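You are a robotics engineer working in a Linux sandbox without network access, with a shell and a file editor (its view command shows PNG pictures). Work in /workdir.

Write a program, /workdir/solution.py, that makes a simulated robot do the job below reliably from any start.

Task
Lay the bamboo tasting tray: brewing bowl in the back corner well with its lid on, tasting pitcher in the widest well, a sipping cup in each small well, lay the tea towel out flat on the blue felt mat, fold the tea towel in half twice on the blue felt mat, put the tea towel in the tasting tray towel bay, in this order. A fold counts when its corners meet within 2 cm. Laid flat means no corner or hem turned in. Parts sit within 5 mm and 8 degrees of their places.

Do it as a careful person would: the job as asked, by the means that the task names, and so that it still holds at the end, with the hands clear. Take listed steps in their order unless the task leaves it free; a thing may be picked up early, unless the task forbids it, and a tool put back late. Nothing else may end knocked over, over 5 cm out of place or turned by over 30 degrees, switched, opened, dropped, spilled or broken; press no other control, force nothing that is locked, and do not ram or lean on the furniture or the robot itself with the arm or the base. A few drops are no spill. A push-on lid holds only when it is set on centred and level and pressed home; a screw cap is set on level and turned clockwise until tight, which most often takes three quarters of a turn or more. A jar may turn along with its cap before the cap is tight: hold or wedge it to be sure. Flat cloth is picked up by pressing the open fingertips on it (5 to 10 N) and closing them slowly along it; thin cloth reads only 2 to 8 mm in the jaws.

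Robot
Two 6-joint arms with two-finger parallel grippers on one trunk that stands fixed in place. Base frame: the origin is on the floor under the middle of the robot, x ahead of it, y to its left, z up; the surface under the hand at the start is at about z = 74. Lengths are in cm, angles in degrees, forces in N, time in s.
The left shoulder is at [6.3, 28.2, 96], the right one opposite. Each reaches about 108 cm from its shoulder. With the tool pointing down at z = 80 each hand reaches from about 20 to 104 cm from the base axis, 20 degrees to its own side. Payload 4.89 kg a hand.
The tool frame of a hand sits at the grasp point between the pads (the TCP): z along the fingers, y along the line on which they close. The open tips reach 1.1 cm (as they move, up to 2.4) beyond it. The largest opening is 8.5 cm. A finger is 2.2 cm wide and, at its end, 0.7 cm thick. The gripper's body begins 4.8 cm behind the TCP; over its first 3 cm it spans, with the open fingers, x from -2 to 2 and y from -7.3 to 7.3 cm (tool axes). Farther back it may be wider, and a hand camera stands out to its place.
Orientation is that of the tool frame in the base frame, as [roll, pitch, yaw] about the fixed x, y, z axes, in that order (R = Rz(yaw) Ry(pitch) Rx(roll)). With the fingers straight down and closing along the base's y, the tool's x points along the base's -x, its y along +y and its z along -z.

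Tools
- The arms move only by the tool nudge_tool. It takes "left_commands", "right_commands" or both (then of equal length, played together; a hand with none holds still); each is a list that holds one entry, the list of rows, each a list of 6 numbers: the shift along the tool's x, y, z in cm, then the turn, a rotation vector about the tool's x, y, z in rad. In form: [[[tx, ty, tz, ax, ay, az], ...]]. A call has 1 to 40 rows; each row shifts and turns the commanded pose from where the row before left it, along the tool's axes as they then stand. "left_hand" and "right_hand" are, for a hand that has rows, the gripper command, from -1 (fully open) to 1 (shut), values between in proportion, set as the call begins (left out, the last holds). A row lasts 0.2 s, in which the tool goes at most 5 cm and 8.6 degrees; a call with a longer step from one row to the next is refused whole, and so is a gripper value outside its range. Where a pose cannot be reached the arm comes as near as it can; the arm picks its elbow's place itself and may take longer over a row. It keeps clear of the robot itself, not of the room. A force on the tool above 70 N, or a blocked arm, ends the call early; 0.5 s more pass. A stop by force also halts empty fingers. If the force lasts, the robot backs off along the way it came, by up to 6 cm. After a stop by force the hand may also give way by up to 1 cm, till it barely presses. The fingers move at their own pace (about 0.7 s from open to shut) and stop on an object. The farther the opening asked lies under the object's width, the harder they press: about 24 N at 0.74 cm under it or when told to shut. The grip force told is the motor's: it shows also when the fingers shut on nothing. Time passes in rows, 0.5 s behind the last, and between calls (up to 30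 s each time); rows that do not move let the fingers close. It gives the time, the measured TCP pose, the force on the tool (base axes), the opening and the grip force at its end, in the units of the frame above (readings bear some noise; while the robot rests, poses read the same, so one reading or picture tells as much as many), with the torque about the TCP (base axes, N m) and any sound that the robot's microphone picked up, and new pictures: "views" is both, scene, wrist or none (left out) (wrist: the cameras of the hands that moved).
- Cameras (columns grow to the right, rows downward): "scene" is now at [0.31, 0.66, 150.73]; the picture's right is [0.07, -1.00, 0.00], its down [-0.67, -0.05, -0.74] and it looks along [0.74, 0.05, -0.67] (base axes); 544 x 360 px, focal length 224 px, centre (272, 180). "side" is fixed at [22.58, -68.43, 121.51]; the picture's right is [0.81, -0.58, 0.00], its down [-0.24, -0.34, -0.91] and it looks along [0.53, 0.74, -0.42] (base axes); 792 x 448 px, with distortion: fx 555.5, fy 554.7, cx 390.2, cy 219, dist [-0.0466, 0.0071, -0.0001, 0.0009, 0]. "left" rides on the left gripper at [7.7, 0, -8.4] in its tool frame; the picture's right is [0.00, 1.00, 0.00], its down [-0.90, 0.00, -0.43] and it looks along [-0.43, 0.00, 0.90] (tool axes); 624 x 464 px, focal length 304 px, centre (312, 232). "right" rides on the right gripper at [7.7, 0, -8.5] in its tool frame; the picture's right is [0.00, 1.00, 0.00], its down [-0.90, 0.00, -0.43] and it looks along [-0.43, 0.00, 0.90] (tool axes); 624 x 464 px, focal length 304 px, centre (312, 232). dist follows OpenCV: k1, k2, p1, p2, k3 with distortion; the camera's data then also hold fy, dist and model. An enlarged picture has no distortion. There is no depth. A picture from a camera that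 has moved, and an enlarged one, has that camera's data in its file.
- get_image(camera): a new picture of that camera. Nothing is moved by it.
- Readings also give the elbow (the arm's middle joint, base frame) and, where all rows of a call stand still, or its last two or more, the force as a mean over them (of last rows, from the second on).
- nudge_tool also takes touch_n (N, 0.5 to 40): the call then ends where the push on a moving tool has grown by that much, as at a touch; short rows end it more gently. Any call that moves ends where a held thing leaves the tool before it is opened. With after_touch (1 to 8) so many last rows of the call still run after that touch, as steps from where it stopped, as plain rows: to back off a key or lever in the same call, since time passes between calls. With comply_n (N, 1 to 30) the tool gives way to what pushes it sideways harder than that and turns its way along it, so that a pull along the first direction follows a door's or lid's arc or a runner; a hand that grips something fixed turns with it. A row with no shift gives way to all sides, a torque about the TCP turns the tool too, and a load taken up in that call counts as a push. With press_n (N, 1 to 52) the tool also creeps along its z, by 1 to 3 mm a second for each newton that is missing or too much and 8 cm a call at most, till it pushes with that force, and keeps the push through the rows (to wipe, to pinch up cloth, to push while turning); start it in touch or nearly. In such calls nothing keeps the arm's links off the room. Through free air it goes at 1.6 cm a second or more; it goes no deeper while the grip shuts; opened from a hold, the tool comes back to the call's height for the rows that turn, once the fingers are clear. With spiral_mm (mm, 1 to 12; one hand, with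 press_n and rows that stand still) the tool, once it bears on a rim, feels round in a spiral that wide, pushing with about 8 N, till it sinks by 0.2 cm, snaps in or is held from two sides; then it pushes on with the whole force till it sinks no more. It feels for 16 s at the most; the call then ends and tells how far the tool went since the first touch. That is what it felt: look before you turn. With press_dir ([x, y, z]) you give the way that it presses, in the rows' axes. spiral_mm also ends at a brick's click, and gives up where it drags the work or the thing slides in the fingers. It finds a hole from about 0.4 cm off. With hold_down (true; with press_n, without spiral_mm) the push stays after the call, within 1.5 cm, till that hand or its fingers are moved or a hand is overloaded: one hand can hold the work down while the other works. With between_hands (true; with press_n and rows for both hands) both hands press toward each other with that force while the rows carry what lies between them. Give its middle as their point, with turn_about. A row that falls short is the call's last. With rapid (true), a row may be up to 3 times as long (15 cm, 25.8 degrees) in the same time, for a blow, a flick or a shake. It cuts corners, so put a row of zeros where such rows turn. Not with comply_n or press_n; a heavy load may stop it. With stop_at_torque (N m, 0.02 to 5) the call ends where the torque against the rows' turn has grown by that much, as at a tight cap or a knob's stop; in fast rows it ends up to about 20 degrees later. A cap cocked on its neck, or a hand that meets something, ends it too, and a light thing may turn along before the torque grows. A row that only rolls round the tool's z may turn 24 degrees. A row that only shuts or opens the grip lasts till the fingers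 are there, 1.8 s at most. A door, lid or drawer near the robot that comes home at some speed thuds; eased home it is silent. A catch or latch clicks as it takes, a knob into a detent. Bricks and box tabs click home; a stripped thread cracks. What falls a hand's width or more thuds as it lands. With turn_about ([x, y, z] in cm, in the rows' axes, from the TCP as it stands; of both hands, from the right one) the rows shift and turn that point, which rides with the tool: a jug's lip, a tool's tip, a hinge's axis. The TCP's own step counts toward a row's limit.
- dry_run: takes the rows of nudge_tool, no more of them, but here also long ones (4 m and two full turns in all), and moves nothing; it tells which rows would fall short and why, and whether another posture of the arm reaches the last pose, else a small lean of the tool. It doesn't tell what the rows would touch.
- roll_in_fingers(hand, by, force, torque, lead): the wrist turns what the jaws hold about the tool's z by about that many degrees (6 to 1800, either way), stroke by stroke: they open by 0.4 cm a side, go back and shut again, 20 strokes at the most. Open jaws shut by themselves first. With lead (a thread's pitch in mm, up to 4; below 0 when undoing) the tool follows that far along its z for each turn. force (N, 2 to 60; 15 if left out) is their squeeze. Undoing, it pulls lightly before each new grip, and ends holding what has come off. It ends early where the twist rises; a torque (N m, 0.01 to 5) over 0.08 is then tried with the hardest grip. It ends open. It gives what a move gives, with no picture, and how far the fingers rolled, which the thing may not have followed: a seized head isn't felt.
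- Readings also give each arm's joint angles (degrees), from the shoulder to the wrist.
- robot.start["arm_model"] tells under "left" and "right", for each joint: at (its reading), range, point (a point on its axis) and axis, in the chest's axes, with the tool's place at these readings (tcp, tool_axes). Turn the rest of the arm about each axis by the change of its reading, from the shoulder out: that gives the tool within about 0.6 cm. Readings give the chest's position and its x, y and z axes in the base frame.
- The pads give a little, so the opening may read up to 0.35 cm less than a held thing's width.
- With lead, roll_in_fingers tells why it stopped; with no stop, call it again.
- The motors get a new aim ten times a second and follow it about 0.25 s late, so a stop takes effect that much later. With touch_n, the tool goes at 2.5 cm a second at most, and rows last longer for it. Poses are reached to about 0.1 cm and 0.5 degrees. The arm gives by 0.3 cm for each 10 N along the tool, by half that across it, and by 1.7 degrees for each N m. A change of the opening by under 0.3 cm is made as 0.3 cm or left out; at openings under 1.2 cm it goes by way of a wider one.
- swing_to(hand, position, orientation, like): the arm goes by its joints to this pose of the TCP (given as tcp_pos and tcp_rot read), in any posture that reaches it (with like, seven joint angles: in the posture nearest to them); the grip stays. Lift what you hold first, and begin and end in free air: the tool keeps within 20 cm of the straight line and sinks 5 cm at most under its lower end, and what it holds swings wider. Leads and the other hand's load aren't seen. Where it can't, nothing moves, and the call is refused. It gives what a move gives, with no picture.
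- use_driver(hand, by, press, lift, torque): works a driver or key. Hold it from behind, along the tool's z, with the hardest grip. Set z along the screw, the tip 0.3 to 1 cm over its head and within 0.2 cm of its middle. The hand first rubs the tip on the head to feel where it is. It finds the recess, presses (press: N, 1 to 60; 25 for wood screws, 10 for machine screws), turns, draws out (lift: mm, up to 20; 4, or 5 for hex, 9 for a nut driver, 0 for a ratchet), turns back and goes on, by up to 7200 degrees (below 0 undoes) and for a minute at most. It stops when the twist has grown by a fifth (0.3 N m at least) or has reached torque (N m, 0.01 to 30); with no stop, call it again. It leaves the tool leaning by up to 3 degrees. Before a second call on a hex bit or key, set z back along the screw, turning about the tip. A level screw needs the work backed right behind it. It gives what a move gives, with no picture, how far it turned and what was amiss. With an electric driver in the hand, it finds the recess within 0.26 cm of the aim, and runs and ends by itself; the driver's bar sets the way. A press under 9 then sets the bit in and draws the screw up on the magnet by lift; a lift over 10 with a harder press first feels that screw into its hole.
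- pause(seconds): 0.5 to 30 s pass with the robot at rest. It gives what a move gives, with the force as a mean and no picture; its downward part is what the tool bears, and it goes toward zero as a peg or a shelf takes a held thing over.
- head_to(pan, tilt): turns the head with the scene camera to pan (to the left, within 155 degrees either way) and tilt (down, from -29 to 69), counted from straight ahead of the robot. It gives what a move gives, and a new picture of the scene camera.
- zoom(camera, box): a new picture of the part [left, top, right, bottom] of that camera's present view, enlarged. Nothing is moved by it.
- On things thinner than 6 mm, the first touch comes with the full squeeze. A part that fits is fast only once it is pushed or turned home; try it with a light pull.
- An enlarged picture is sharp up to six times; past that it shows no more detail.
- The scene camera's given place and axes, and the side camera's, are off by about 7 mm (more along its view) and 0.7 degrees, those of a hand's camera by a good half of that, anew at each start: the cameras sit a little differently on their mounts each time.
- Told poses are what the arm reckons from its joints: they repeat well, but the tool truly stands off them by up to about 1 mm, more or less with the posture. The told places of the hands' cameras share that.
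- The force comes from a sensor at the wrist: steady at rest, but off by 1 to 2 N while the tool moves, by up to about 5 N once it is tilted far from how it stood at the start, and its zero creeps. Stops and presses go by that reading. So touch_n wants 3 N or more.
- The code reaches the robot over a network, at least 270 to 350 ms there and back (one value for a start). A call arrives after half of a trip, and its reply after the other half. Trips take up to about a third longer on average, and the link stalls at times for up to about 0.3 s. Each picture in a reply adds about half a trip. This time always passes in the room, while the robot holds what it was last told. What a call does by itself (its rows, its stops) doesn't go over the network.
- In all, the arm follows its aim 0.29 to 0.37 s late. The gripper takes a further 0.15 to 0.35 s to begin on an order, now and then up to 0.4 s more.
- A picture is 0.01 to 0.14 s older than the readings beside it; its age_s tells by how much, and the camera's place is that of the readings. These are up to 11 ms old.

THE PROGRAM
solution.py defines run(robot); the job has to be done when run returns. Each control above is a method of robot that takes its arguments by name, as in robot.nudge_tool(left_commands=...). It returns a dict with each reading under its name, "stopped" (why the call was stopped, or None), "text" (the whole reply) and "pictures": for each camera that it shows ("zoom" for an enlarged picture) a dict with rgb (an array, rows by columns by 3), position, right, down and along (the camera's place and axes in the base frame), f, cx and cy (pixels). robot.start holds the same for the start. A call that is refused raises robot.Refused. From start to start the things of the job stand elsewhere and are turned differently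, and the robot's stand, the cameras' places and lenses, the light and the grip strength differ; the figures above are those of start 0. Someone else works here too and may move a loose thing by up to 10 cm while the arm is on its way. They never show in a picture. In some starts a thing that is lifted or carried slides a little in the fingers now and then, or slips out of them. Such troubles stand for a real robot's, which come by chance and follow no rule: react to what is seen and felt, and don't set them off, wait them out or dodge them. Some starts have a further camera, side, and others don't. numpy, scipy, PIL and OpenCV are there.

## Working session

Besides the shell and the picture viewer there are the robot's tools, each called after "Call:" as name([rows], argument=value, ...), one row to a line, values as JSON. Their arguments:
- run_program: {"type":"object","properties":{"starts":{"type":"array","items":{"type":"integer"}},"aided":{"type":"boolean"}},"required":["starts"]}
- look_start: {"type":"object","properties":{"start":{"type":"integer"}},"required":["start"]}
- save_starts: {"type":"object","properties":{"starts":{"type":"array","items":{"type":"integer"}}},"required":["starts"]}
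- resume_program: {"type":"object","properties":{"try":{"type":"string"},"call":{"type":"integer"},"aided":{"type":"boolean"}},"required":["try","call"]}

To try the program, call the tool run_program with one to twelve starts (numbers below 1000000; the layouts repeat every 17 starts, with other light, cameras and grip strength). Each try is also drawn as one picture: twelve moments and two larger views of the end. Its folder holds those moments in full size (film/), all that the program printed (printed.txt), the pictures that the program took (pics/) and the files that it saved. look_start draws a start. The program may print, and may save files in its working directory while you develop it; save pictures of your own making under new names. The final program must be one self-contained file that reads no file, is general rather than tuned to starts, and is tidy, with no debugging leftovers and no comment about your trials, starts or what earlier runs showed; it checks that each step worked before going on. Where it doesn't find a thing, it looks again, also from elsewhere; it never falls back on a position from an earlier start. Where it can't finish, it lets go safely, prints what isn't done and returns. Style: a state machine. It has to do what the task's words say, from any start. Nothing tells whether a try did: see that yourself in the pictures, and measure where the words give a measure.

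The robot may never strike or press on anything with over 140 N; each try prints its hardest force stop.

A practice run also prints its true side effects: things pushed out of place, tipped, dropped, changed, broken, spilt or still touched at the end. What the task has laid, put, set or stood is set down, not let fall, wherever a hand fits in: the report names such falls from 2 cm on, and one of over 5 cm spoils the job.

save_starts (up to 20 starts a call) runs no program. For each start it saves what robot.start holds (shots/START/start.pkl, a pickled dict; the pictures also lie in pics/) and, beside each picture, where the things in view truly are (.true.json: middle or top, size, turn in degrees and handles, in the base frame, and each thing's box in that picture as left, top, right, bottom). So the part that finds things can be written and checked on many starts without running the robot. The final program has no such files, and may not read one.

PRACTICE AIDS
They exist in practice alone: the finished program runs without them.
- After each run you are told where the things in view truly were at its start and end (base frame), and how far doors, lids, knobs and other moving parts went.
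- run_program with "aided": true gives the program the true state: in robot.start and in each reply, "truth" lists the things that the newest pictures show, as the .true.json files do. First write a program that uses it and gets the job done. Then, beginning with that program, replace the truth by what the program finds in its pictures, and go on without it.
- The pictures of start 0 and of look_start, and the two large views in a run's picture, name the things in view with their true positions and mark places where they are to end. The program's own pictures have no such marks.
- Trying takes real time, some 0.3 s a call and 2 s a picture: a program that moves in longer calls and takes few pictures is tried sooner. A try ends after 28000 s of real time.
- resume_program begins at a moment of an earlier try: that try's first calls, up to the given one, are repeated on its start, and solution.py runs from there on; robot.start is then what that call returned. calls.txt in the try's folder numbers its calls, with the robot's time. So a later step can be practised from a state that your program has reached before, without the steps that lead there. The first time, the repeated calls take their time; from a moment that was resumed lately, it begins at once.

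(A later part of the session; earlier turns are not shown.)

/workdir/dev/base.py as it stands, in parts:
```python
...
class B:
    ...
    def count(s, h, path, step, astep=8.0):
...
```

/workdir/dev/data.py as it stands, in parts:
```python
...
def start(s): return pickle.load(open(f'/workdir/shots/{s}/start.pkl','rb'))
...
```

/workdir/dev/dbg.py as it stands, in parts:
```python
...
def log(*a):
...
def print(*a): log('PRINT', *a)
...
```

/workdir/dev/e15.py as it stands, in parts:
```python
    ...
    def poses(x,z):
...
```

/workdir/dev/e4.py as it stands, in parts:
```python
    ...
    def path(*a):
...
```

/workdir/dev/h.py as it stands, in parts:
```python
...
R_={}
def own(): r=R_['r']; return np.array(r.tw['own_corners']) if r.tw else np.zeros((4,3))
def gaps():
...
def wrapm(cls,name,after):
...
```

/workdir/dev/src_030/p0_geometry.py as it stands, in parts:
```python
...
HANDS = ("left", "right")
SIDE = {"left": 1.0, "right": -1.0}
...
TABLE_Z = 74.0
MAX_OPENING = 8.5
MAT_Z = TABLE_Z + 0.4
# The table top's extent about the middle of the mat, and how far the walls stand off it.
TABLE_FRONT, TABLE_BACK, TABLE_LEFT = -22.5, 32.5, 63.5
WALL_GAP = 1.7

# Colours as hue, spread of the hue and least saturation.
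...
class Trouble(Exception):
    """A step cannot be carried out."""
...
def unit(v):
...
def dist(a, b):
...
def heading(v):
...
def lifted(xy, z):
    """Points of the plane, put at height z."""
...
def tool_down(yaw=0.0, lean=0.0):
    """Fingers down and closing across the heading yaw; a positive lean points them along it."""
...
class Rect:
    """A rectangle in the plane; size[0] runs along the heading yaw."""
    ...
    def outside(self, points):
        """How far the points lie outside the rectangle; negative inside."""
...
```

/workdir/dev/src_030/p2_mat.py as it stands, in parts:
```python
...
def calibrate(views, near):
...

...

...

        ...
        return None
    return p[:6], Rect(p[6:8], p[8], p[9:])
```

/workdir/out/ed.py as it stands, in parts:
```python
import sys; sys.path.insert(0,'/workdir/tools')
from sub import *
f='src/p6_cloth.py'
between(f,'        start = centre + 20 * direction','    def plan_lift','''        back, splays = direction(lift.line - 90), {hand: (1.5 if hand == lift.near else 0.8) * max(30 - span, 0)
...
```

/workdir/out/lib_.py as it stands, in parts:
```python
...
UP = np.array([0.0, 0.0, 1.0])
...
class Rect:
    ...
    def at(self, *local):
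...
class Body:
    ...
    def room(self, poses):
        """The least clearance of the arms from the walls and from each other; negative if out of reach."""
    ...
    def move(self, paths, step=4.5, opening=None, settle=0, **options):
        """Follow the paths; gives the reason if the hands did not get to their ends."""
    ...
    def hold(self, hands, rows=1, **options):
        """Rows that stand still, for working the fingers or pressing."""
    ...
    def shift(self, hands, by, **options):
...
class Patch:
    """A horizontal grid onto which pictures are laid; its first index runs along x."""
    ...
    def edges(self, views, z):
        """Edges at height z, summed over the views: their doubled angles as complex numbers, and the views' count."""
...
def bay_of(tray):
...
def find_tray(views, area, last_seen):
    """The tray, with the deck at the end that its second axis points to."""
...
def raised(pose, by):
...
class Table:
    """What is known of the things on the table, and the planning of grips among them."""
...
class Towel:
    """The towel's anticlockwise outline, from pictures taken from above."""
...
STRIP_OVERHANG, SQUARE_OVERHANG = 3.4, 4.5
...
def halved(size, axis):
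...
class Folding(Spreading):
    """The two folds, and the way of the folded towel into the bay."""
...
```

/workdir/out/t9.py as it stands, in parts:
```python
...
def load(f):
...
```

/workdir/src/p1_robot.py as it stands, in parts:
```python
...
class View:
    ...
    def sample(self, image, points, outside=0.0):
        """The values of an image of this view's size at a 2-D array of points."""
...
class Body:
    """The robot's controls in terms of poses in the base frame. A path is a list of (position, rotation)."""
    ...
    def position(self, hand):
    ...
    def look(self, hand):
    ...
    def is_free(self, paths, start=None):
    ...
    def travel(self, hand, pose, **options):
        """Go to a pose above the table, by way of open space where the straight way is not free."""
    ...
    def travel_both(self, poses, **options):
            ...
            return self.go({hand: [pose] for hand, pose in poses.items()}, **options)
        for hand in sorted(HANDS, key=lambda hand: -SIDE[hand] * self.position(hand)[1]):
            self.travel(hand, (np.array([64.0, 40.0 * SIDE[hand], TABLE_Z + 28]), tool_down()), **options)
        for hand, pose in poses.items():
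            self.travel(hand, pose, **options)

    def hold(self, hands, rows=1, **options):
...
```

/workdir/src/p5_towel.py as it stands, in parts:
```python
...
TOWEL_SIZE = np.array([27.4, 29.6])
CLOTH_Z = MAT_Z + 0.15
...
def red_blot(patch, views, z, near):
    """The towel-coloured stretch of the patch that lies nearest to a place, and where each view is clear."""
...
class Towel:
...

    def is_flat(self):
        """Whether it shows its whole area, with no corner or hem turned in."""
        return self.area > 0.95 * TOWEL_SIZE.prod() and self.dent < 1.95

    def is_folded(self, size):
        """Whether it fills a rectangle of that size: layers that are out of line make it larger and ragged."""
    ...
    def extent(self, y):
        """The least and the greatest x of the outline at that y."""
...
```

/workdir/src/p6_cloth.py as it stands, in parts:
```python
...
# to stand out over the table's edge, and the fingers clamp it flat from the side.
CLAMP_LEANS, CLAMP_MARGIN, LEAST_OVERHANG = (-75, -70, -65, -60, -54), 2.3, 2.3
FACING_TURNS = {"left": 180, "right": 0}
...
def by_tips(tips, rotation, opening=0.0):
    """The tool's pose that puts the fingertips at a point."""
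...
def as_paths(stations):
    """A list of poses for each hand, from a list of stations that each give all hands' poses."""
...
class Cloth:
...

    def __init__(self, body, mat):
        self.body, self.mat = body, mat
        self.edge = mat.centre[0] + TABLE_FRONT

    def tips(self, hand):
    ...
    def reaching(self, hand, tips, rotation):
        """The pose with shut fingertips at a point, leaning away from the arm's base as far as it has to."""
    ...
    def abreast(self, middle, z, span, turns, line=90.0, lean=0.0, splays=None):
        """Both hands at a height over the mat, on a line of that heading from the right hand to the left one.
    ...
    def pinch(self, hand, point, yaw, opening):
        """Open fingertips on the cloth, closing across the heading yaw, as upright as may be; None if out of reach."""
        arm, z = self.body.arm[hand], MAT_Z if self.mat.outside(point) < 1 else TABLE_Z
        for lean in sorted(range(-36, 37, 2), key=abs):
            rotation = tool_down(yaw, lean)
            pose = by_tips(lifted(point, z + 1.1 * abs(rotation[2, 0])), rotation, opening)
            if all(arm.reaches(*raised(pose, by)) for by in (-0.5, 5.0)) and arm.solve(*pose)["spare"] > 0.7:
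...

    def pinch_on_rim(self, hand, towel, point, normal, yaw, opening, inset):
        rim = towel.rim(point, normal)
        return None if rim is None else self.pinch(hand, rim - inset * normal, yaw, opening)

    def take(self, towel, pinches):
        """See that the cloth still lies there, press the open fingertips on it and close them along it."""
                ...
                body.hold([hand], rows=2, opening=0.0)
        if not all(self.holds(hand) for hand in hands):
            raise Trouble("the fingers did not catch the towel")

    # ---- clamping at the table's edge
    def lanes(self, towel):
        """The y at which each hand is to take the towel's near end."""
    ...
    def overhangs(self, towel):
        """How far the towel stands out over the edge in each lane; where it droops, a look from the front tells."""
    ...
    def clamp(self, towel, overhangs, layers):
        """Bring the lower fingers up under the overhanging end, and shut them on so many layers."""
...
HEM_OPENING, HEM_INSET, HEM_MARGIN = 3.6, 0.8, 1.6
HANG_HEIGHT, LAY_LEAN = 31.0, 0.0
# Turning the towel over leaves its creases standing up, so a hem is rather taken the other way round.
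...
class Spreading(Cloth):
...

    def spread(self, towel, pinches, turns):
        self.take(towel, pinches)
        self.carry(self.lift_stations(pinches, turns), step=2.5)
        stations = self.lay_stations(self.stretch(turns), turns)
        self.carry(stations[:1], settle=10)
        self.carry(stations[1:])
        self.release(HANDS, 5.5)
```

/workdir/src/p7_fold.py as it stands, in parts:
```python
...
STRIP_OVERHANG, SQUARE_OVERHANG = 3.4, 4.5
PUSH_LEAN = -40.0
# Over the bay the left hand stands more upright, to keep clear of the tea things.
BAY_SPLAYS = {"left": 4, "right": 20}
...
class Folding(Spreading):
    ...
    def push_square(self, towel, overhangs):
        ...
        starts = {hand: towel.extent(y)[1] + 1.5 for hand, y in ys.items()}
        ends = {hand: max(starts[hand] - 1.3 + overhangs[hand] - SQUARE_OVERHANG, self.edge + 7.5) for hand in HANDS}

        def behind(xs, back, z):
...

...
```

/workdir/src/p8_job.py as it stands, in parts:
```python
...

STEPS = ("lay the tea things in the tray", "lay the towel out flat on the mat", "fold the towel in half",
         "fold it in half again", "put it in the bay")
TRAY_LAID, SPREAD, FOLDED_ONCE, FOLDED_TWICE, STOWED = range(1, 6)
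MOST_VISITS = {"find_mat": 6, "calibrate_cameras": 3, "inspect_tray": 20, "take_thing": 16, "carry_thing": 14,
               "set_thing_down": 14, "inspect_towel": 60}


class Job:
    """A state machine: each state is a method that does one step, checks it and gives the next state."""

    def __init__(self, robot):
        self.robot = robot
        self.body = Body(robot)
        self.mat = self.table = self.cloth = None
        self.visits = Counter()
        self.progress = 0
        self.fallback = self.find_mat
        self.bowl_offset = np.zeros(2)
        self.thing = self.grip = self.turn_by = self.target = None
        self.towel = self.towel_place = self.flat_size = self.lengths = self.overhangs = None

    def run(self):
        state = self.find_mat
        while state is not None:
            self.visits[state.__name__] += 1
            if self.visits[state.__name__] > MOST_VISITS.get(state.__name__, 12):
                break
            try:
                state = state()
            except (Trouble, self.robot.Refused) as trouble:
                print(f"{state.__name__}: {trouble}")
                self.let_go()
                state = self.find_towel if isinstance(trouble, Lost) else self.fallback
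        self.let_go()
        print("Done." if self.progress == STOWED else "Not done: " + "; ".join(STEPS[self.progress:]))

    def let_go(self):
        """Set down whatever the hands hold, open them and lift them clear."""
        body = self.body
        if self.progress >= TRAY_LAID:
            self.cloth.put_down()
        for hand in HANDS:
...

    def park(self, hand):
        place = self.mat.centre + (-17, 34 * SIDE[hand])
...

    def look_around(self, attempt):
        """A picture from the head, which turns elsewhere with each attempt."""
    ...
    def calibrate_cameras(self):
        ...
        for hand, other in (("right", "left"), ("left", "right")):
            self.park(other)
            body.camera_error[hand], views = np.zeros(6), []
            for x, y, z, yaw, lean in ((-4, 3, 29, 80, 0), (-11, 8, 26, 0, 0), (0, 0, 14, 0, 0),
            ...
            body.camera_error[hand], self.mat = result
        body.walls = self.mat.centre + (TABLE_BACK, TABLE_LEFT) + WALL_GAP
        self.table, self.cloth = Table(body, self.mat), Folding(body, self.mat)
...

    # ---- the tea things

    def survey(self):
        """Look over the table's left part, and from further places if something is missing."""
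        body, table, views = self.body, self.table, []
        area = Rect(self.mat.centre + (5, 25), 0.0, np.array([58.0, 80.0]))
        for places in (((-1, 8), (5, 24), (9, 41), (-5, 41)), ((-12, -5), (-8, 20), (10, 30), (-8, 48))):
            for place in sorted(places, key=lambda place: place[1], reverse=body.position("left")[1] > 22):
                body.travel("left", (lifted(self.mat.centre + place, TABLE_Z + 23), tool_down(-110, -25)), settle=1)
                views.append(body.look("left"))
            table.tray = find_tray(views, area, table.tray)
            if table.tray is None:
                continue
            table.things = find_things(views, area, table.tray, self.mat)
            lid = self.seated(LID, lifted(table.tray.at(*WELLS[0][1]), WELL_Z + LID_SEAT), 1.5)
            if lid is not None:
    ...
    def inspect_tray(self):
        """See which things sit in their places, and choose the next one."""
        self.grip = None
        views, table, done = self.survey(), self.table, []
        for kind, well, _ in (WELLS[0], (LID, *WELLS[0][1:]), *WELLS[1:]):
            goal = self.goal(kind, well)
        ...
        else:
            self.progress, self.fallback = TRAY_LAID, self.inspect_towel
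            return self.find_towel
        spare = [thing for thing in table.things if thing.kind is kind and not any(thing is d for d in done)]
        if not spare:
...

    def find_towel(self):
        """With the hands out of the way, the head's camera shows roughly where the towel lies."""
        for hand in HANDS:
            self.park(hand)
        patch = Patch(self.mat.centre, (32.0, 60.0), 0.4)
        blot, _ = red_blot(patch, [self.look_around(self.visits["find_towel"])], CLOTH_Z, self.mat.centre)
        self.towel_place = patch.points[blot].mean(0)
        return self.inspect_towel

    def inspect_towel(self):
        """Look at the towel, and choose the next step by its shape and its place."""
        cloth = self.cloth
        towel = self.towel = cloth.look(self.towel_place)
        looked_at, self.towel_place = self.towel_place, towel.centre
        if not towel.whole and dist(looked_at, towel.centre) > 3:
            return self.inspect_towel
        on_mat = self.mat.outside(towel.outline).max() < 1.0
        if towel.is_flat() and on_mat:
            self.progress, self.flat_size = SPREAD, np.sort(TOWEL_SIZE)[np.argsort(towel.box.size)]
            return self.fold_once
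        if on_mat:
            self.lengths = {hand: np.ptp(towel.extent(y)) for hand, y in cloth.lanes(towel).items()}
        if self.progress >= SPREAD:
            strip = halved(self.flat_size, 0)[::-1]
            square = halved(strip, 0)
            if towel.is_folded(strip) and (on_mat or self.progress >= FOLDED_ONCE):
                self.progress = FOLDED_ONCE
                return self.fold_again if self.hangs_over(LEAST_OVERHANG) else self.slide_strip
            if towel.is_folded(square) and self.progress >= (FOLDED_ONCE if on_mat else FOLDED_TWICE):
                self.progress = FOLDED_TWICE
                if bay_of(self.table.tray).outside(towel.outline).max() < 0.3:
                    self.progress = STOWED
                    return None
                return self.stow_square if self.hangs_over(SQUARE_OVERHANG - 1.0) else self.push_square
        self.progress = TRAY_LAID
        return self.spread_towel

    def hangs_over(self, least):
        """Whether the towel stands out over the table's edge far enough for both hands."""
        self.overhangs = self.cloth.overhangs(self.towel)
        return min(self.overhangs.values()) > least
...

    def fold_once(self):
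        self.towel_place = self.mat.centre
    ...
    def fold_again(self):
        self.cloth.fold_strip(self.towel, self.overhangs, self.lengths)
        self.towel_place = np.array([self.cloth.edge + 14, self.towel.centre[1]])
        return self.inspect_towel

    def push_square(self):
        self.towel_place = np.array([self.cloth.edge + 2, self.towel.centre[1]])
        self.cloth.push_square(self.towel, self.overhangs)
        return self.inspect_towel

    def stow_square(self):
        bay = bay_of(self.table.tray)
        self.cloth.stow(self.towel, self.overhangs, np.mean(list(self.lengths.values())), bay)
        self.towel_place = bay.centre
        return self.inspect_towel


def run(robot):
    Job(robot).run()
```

```bash
cd /workdir && cp -r src dev/src_035 && cat > out/ed1.py <<'EOF'
import sys; sys.path.insert(0,'/workdir/tools')
from sub import *
sub('src/p0_geometry.py','''# The table top's extent about the middle of the mat, and how far the walls stand off it.
TABLE_FRONT, TABLE_BACK, TABLE_LEFT = -22.5, 32.5, 63.5
WALL_GAP = 1.7
''','''# How far the walls stand off the table's back and left edges.
WALL_GAP = 1.7
''')
sub('src/p2_mat.py','''    return p[:6], Rect(p[6:8], p[8], p[9:])
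''','''    return p[:6], Rect(p[6:8], p[8], p[9:])


def table_edge(views, start, way):
    """The x or y at which the light table top ends, going that way from a place."""
    line = start + np.multiply.outer(np.arange(0, 40, 0.1), way)
    points = lifted(line[:, None] + np.multiply.outer(np.linspace(-15, 15, 61), way[::-1]), TABLE_Z)
    slopes = np.ma.hstack([np.ma.masked_where(
        cv2.erode(view.sample(view.clear, points), np.ones((15, 1))) < 0.99,
        ndimage.gaussian_filter1d(np.log(view.sample(view.rgb, points).mean(-1) + 0.05), 2, 0, order=1))
        for view in views])
    fall = -np.ma.median(slopes, 1).filled(0) * (slopes.count(1) > 20)
    if fall.max() < 0.015:
        raise Trouble("the table's edge is not to be seen")
    return line[np.argmax(fall)] @ np.abs(way)
''')
sub('src/p1_robot.py','''        for hand in sorted(HANDS, key=lambda hand: -SIDE[hand] * self.position(hand)[1]):
            self.travel(hand, (np.array([64.0, 40.0 * SIDE[hand], TABLE_Z + 28]), tool_down()), **options)
        for hand, pose in poses.items():
            self.travel(hand, pose, **options)
''','''        self.park(*HANDS)
        for hand, pose in poses.items():
            self.travel(hand, pose, **options)

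    def park(self, *hands):
        """Take these hands, open, to their own sides, high above the table."""
        for hand in sorted(hands, key=lambda hand: -SIDE[hand] * self.position(hand)[1]):
            self.travel(hand, (np.array([64.0, 38.0 * SIDE[hand], TABLE_Z + 28]), tool_down()), opening=MAX_OPENING)
''')
# cloth
sub('src/p6_cloth.py','''    def __init__(self, body, mat):
        self.body, self.mat = body, mat
        self.edge = mat.centre[0] + TABLE_FRONT
''','''    def __init__(self, body, mat, edge):
        self.body, self.mat, self.edge = body, mat, edge
        self.misses = 0
''')
between('src/p6_cloth.py','''        """Open fingertips on the cloth, closing across the heading yaw''','''        for lean in sorted(range(-36''','''        """Open fingertips on the cloth, closing across the heading yaw, as upright as may be; None if out of reach."""
        arm, z = self.body.arm[hand], MAT_Z if self.mat.outside(point) < 1 else TABLE_Z
        if point[0] < self.edge + 0.8:
            return None
''')
sub('src/p6_cloth.py','''        rim = towel.rim(point, normal)
        return None if rim is None else self.pinch(hand, rim - inset * normal, yaw, opening)
''','''        """A pinch on the towel's outline; after a miss it takes more of the cloth."""
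        rim, more = towel.rim(point, normal), 0.4 * (self.misses % 4)
        return None if rim is None else self.pinch(hand, rim - (inset + more) * normal, yaw, opening + 1.5 * more)
''')
sub('src/p6_cloth.py','''        if not all(self.holds(hand) for hand in hands):
            raise Trouble("the fingers did not catch the towel")
''','''        self.misses = 0 if all(self.holds(hand) for hand in hands) else self.misses + 1
        if self.misses:
            raise Trouble("the fingers did not catch the towel")
''')
sub('src/p6_cloth.py','HANG_HEIGHT, LAY_LEAN = 31.0, 0.0','HANG_HEIGHT, TIP_HANG_HEIGHT, LAY_LEAN = 31.0, 42.0, 20.0')
between('src/p6_cloth.py','''    def spread(self, towel, pinches, turns):''',None,'''    def spread(self, towel, pinches, turns):
        self.take(towel, pinches)
        self.carry(self.lift_stations(pinches, turns), step=2.5)
        stations = self.lay_stations(self.stretch(turns), turns)
        self.carry(stations[:1], settle=10)
        self.carry(stations[1:])
        creases = {hand: self.tips(hand)[:2] for hand in HANDS}
        self.release(HANDS, 5.5)
        self.pat(creases)

    def shake_out(self, towel, attempt):
        """Lift the towel by the top layer at one tip till it hangs free, and draw it slantwise over the mat."""
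        body = self.body
        body.park(*HANDS)
        tips = sorted(towel.corners, key=lambda corner: dist(corner.point, body.arm["right"].base[:2]))
        for corner, hand, half in product(np.roll(tips, -attempt), HANDS[::-1], (0, 180)):
            inward = unit(corner.onward + corner.back)
            point = np.maximum(corner.point + 2.8 * inward, (self.edge + 2.2, -np.inf))
            pinch = self.pinch(hand, point, heading(inward) + half, 3.4)
            if pinch is None:
                continue
            places = [(point - self.mat.centre, 5), ((0, 0), TIP_HANG_HEIGHT), ((20, 20 * SIDE[hand]), TIP_HANG_HEIGHT),
                      ((-13, -12 * SIDE[hand]), 5), ((-15, -14 * SIDE[hand]), 1.6)]
            stations = [{hand: self.reaching(hand, lifted(self.mat.centre + place, MAT_Z + z),
                                             tool_down(heading(inward) + half))} for place, z in places]
            if body.is_free(as_paths(stations), start={hand: pinch.pose}):
                self.take(towel, {hand: pinch})
                self.carry(stations[:3], settle=10)
                self.carry(stations[3:])
                return self.release([hand], 5.5)
        raise Trouble("no way to take the towel")
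''')
sub('src/p5_towel.py','''    def is_flat(self):
        """Whether it shows its whole area, with no corner or hem turned in."""
        return self.area > 0.95 * TOWEL_SIZE.prod() and self.dent < 1.95
''','''    def is_flat(self, lifts):
        """Whether it shows its whole area, with no corner or hem turned in; each lift leaves a little more crease."""
        creased = np.clip(lifts - 1, 0, 4)
        return self.area > (0.95 - 0.008 * creased) * TOWEL_SIZE.prod() and self.dent < 1.95 + 0.12 * creased
''')
# job
between('src/p8_job.py','STEPS = (','    def let_go(self):','''STEPS = ("lay the tea things in the tray", "lay the towel out flat on the mat", "fold the towel in half",
         "fold it in half again", "put it in the bay")
CRUMPLED, SPREAD, FOLDED_ONCE, FOLDED_TWICE, STOWED = range(5)
MOST_VISITS = {"find_mat": 6, "calibrate_cameras": 3, "measure_table": 3, "inspect_tray": 24, "take_thing": 18,
               "carry_thing": 16, "set_thing_down": 16, "inspect_towel": 70}
# So often a step with the towel is tried before the towel is spread anew.
MOST_TRIES = 3


class Job:
    """A state machine: each state is a method that does one step, checks it and gives the next state."""

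    def __init__(self, robot):
        self.robot = robot
        self.body = Body(robot)
        self.mat = self.table = self.cloth = None
        self.visits, self.tries = Counter(), Counter()
        self.fallback = self.find_mat
        self.tray_laid, self.stage = False, CRUMPLED
        self.bowl_offset = np.zeros(2)
        self.thing = self.grip = self.turn_by = self.target = None
        self.towel = self.towel_place = self.flat_size = self.lengths = self.overhangs = None
        self.area_at_lift = 0.0

    def run(self):
        state = self.find_mat
        while state is not None and self.visits[state.__name__] < MOST_VISITS.get(state.__name__, 12):
            self.visits[state.__name__] += 1
            self.tries[state.__name__] += 1
            try:
                state = state()
            except (Trouble, self.robot.Refused) as trouble:
                print(f"{state.__name__}: {trouble}")
                self.let_go()
                state = self.find_towel if isinstance(trouble, Lost) else self.fallback
        self.let_go()
        left_over = STEPS[:1] * (not self.tray_laid) + STEPS[1 + self.stage:]
        print("Not done: " + "; ".join(left_over) if left_over else "Done.")

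''')
sub('src/p8_job.py','''        if self.progress >= TRAY_LAID:
            self.cloth.put_down()''','''        if self.fallback == self.inspect_towel:
            self.cloth.put_down()''')
between('src/p8_job.py','    def park(self, hand):','    def look_around','')
sub('src/p8_job.py','            self.park(other)\n','            body.park(other)\n')
between('src/p8_job.py','''        body.walls = self.mat.centre''','''    # ---- the tea things''','''        return self.measure_table

    def look_down(self, places):
        """The left hand's pictures from over these places, which count from the middle of the mat."""
        body, views = self.body, []
        for place in sorted(places, key=lambda place: place[1], reverse=body.position("left")[1] > 22):
            body.travel("left", (lifted(self.mat.centre + place, TABLE_Z + 23), tool_down(-110, -25)),
                        opening=MAX_OPENING, settle=1)
            views.append(body.look("left"))
        return views

    def measure_table(self):
        """Find the table's front edge, over which the towel is to stand out, and the edges by the walls."""
        body, mat = self.body, self.mat
        self.fallback = self.measure_table
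        views = self.look_down(np.array([(-6, 2), (9, 10), (5, 35)]) + 3 * (self.visits["measure_table"] - 1))
        front, back, left = (table_edge(views, mat.centre + start, np.array(way)) for start, way in (
            ((-mat.size[0] / 2 - 1, 0), (-1, 0)), ((mat.size[0] / 2 + 1, 0), (1, 0)), ((15, 42), (0, 1))))
        body.walls = np.array([back, left]) + WALL_GAP
        self.table, self.cloth = Table(body, mat), Folding(body, mat, front)
        return self.inspect_tray

''')
sub('src/p8_job.py','''        body, table, views = self.body, self.table, []
        area = Rect(self.mat.centre + (5, 25)''','''        table, views = self.table, []
        area = Rect(self.mat.centre + (5, 25)''')
sub('src/p8_job.py','''            for place in sorted(places, key=lambda place: place[1], reverse=body.position("left")[1] > 22):
                body.travel("left", (lifted(self.mat.centre + place, TABLE_Z + 23), tool_down(-110, -25)), settle=1)
                views.append(body.look("left"))
''','''            views += self.look_down(places)
''')
sub('src/p8_job.py','''        self.grip = None
        views, table, done = self.survey(), self.table, []
''','''        self.grip, self.tray_laid, self.fallback = None, False, self.inspect_tray
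        self.body.park("right")
        views, table, done = self.survey(), self.table, []
''')
sub('src/p8_job.py','''            self.progress, self.fallback = TRAY_LAID, self.inspect_towel
            return self.find_towel
''','''            self.tray_laid = True
            return self.withdraw if self.stage == STOWED else self.find_towel
''')
between('src/p8_job.py','''    def find_towel(self):''','''    def fold_once(self):''','''    def find_towel(self):
        """With the hands out of the way, the head's camera shows roughly where the towel lies."""
        self.body.park(*HANDS)
        patch = Patch(self.mat.centre, (32.0, 60.0), 0.4)
        blot, _ = red_blot(patch, [self.look_around(self.visits["find_towel"])], CLOTH_Z, self.mat.centre)
        self.towel_place, self.fallback = patch.points[blot].mean(0), self.inspect_towel
        return self.inspect_towel

    def inspect_towel(self):
        """Look at the towel, and go on with the step that suits its shape, unless that has failed too often."""
        towel = self.towel = self.cloth.look(self.towel_place)
        looked_at, self.towel_place = self.towel_place, towel.centre
        if not towel.whole and dist(looked_at, towel.centre) > 3:
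            return self.inspect_towel
        self.stage, step = self.judge(towel)
        if self.stage not in (CRUMPLED, STOWED) and self.tries[step.__name__] >= MOST_TRIES:
            return self.spread_towel
        return step

    def judge(self, towel):
        """How far the towel has come, and the step that is due."""
        on_mat = self.mat.outside(towel.outline).max() < 1.0
        if on_mat and towel.is_flat(self.visits["spread_towel"]):
            self.flat_size = np.sort(TOWEL_SIZE)[np.argsort(towel.box.size)]
            return SPREAD, self.fold_once
        if self.stage == CRUMPLED or abs(towel.box.yaw) > 20:
            return CRUMPLED, self.spread_towel
        if on_mat:
            self.lengths = {hand: np.ptp(towel.extent(y)) for hand, y in self.cloth.lanes(towel).items()}
        strip = halved(self.flat_size, 0)[::-1]
        if towel.is_folded(strip) and (on_mat or self.stage >= FOLDED_ONCE):
            return FOLDED_ONCE, self.fold_again if self.hangs_over(STRIP_OVERHANG) else self.slide_strip
        if towel.is_folded(halved(strip, 0)) and self.stage >= (FOLDED_ONCE if on_mat else FOLDED_TWICE):
            if bay_of(self.table.tray).outside(towel.outline).max() < 0.3:
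                return STOWED, self.inspect_tray
            if self.table.tray.outside(towel.outline).min() > 0:
                return FOLDED_TWICE, self.stow_square if self.hangs_over(SQUARE_OVERHANG) else self.push_square
        return CRUMPLED, self.spread_towel

    def hangs_over(self, wanted):
        """Whether the towel stands out over the table's edge far enough for both hands."""
        self.overhangs = self.cloth.overhangs(self.towel)
        return min(self.overhangs.values()) > 0.67 * wanted

    def spread_towel(self):
        """Lift the towel by a hem; by one tip if there is none, or if the last lift did not open it further."""
        towel, cloth = self.towel, self.cloth
        opened = towel.area > min(1.1 * self.area_at_lift, 0.7 * TOWEL_SIZE.prod())
        lift = cloth.plan_lift(towel) if opened else None
        self.stage, self.area_at_lift = CRUMPLED, towel.area
        if lift is None:
            self.area_at_lift = 0.0
            self.visits["shake_out"] += 1
            cloth.shake_out(towel, self.visits["shake_out"] - 1)
        else:
            cloth.spread(towel, *lift)
        self.tries.clear()
        self.towel_place = self.mat.centre
        return self.inspect_towel

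''')
sub('src/p8_job.py','''        self.towel_place = bay.centre
        return self.inspect_towel
''','''        self.towel_place = bay.centre
        return self.inspect_towel

    def withdraw(self):
        self.body.park(*HANDS)
''')
sub('src/p6_cloth.py','CLAMP_LEANS, CLAMP_MARGIN, LEAST_OVERHANG = (-75, -70, -65, -60, -54), 2.3, 2.3','CLAMP_LEANS, CLAMP_MARGIN = (-75, -70, -65, -60, -54), 2.3')
EOF
python3 out/ed1.py && grep -n "progress\|TRAY_LAID\|TABLE_FRONT\|self.park" src/*.py dev/h.py
```

```text
src/p1_robot.py:270:        self.park(*HANDS)
dev/h.py:46:        self.survey(); self.progress,self.fallback=TRAY_LAID,self.inspect_towel; return self.find_towel
dev/h.py:49:    try: j=R_['j']=Dev(r); variant(R_['v'],j); j.run(); log('END',j.progress,dict(j.visits),r.last.get('time_s'))
```

```bash
cd /workdir && cat > out/ed2.py <<'EOF'
import sys; sys.path.insert(0,'/workdir/tools')
from sub import *
between('src/p8_job.py','''        opened = towel.area > min''','''        self.tries.clear()''','''        opened = towel.area > min(1.1 * self.area_at_lift, 0.7 * TOWEL_SIZE.prod())
        lift = cloth.plan_lift(towel) if opened and self.tries["spread_towel"] <= MOST_TRIES else None
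        self.stage = CRUMPLED
        if lift is None:
            cloth.shake_out(towel)
        else:
            cloth.spread(towel, *lift)
        self.area_at_lift = 0.0 if lift is None else towel.area
''')
sub('src/p6_cloth.py','def shake_out(self, towel, attempt):','def shake_out(self, towel):')
sub('src/p6_cloth.py','''        body.park(*HANDS)
        tips = sorted(towel.corners, key=lambda corner: dist(corner.point, body.arm["right"].base[:2]))
        for corner, hand, half in product(np.roll(tips, -attempt), HANDS[::-1], (0, 180)):
''','''        body.park(*HANDS)
        tips = np.roll(sorted(towel.corners, key=lambda corner: corner.point.sum()), -self.shakes)
        self.shakes += 1
        for corner, hand, half in product(tips, HANDS[::-1], (0, 180)):
''')
sub('src/p6_cloth.py','        self.misses = 0\n','        self.misses = self.shakes = 0\n')
sub('src/p8_job.py','''        self.towel_place = np.array([self.cloth.edge + 14, self.towel.centre[1]])
        return self.inspect_towel
''','''        self.towel_place = np.array([self.cloth.edge + 14, self.towel.centre[1]])
        return self.find_bay

    def find_bay(self):
        """See where the tray stands now."""
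        self.body.park("right")
        self.survey()
        return self.inspect_towel
''')
sub('src/p8_job.py','''            table.tray = find_tray(views, area, table.tray)
            if table.tray is None:
                continue
''','''            tray = find_tray(views, area, table.tray)
            if tray is None:
                continue
            table.tray = tray
''')
sub('src/p8_job.py','''        if table.tray is None:
            raise Trouble("the tray is not to be seen")''','''        if tray is None:
            raise Trouble("the tray is not to be seen")''')
sub('src/p7_fold.py','''        ends = {hand: max(starts[hand] - 1.3 + overhangs[hand] - SQUARE_OVERHANG, self.edge + 7.5) for hand in HANDS}
''','''        ends = {hand: max(starts[hand] - PUSH_SLACK[hand] + overhangs[hand] - SQUARE_OVERHANG, self.edge + 7.5)
                for hand in HANDS}
''')
sub('src/p7_fold.py','PUSH_LEAN = -40.0\n','''# The fold gives under the pushing fingers, and more so on the right, where its layers lie loose.
PUSH_LEAN, PUSH_SLACK = -40.0, {"left": 1.15, "right": 1.5}
''')
sub('dev/h.py',"self.survey(); self.progress,self.fallback=TRAY_LAID,self.inspect_towel; return self.find_towel","self.survey(); self.tray_laid=True; return None if self.stage==STOWED else self.find_towel")
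sub('dev/h.py',"log('END',j.progress,","log('END',j.stage,")
EOF
python3 out/ed2.py && cat > dev/x.py <<'EOF'
MOST_VISITS.update(spread_towel=7)
def offs(n):
    R_['j'].body.look('right'); O=own(); log('OFFS',n,(O-O[3]).round(1).tolist()[:3]); log('NOTE','%s:g%.1f'%(n,max(gaps().values(),default=9)))
def variant(v,j):
    k=v%3; log('VARIANT',k)
    def stow(s,towel,overhangs,length,bay):
        s.clamp(towel,overhangs,4)
        free=length+1.0-np.mean(list(overhangs.values())); span,end=s.span(),length/2-free+.5
        def B(x,z,lean): return s.abreast(bay.at(x,0),z,span,FACING_TURNS,bay.yaw+90,lean,BAY_SPLAYS)
        x0=(7,9.5,11.5)[k]
        s.carry([s.held_at(2,5,-60),s.held_at(6,free+5,-15),B(x0,free+5,-10),B(x0,free+2,-10)],step=2.)
        offs('hang')
        P=[[(6,free+.4,-15),(3,free-2.5,-25),(end+1.8,4.5,-45),(end,2.5,-52)],
           [(8.5,free+.4,-15),(4.5,free-2.5,-25),(end+2.2,4.0,-45),(end-.5,2.4,-52)],
           [(10.5,free+.8,-15),(6,free-2.5,-30),(end+3.5,3.2,-48),(end-.5,2.4,-52)]][k]
        s.carry([B(*p) for p in P],step=1.2); offs('laid')
        tip=s.tips('right')[:2]
        s.release(HANDS,1.5); offs('rel')
        b=s.body; pose=by_tips(lifted(tip+(-.6,-1.2),MAT_Z+4.5),tool_down(90,0))
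        b.shift(['left'],np.array([0,14.,6]));b.travel('right',pose,opening=0.,settle=2)
        b.move({'right':[raised(pose,-4.5)]},step=.5,touch_n=6); b.hold(['right'],rows=3,press_n=8); b.shift(['right'],6*UP,step=1.5); offs('pat')
    Folding.stow=stow
    def withdraw(s):
        s.body.park(*HANDS)
        if s.visits['withdraw']>1: return None
        log('NOTE','|| t%.0f'%R_['r'].last.get('time_s',0)); s.stage=CRUMPLED; s.cloth.shakes=(0,0,1,2)[v%4]; s.fallback=s.inspect_towel; s.tries.clear()
        return s.inspect_towel
    Job.withdraw=withdraw
wrapm(Spreading,'shake_out',lambda s,o,t: log('NOTE','SHAKE'))
def _edges(s,o): log('NOTE','e%.1f'%s.cloth.edge,s.body.walls.round(1))
wrapm(Job,'measure_table',_edges)
EOF
tools/exp.sh dev/h.py dev/x.py; cat > out/t8.py <<'EOF'
import sys,glob,pickle,numpy as np,time
sys.path.insert(0,'/workdir/dev'); sys.path.insert(0,'/workdir/out'); import data
from t9 import load,L
globals().update({k:v for k,v in vars(L).items() if not k.startswith('__')})
np.set_printoptions(precision=1,suppress=True,linewidth=200)
class R: start=pickle.load(open('/workdir/shots/0/start.pkl','rb'))
b=Body(R); mat=Rect(np.array([81,-5.5]),0.,np.array([36.,35.])); b.walls=np.array([113.5,58])+WALL_GAP; c=Folding(b,mat,58.5)
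def put(h,pose):
    b.state=dict(b.state); b.state[h+'_tcp_pos']=pose[0]; b.state[h+'_tcp_rot']=Rotation.from_matrix(pose[1]).as_euler('xyz',degrees=True)
def park(*hs):
    for h in hs: put(h,(np.array([64.,38*SIDE[h],102]),tool_down()))
b.park=park
EOF
cat > out/t17.py <<'EOF'
exec(open('/workdir/out/t8.py').read())
c.take=lambda t,P: print('  take',{h:(p.point,round(heading(p.pose[1][:,0]))) for h,p in P.items()},end='')
c.carry=lambda st,**k: print([round(np.degrees(np.arccos(-list(s.values())[0][1][2,2]))) for s in st],end='')
c.release=lambda *a: print()
for f in glob.glob('runs/035_start[19]/d_*[ed].pkl')+glob.glob('runs/035_start9/d_*spread_towel.pkl'):
    vs,near,tw=load(f); t=Towel(vs,near); print(f,len(t.corners))
    for k in range(2):
        c.shakes=k
        try: c.shake_out(t)
        except Trouble as e: print(e)
for pl in [(-6, 2), (9, 10), (5, 35)]:
    park('right'); print(b.room({'left':(lifted(mat.centre+pl,97),tool_down(-110,-25))}))
EOF
python3 out/t17.py 2>&1 | sed 's/array//g' | tail -42
```

```text
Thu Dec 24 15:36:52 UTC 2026
/workdir/out/t17.py:3: RuntimeWarning: invalid value encountered in arccos
  c.carry=lambda st,**k: print([round(np.degrees(np.arccos(-list(s.values())[0][1][2,2]))) for s in st],end='')
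runs/035_start1/d_116_push_square.pkl 4
  take {'right': (([67.8, -9.3]), -140)}[0, 12, 36][0, 0]
  take {'right': (([ 77.6, -10.2]), -48)}[0, 12, 36][0, 0]
runs/035_start1/d_127_stow_square.pkl 4
  take {'right': (([ 60.7, -10.1]), -136)}[0, 12, 36][0, 0]
  take {'right': (([ 65.9, -10.5]), -43)}[0, 12, 36][0, 0]
runs/035_start1/d_140_end.pkl 4
  take {'right': (([67.6, 24.9]), -134)}[2, 12, 36][0, 0]
  take {'left': (([76.6, 24.9]), 135)}[0, 22, 42][0, 0]
runs/035_start1/d_070_fold_once.pkl 4
  take {'right': (([ 67.7, -17.9]), -131)}[0, 12, 36][0, 0]
  take {'right': (([66.2,  3.7]), 143)}[0, 12, 36][0, 0]
runs/035_start9/d_135_push_square.pkl 4
  take {'right': (([ 68.3, -11.5]), -130)}[0, 12, 36][0, 0]
  take {'right': (([67.8, -1.5]), 135)}[0, 12, 36][0, 0]
runs/035_start9/d_146_push_square.pkl 7
  take {'right': (([ 60.7, -10.1]), -134)}[0, 12, 36][0, 0]
  take {'right': (([60.7, -7.9]), -167)}[0, 12, 36][0, 0]
runs/035_start9/d_157_stow_square.pkl 4
  take {'right': (([ 60.7, -10.3]), -136)}[0, 12, 36][0, 0]
  take {'right': (([ 65.6, -10.5]), -44)}[0, 12, 36][0, 0]
runs/035_start9/d_089_fold_once.pkl 5
  take {'right': (([ 66.4, -18. ]), -140)}Traceback (most recent call last):
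  File "/workdir/out/t17.py", line 9, in <module>
    try: c.shake_out(t)
         ~~~~~~~~~~~^^^
  File "/workdir/out/lib_.py", line 1309, in shake_out
    self.carry(stations[:3], settle=10)
    ~~~~~~~~~~^^^^^^^^^^^^^^^^^^^^^^^^^
  File "/workdir/out/t17.py", line 3, in <lambda>
    c.carry=lambda st,**k: print([round(np.degrees(np.arccos(-list(s.values())[0][1][2,2]))) for s in st],end='')
                                  ~~~~~^^^^^^^^^^^^^^^^^^^^^^^^^^^^^^^^^^^^^^^^^^^^^^^^^^^^^
ValueError: cannot convert float NaN to integer
```

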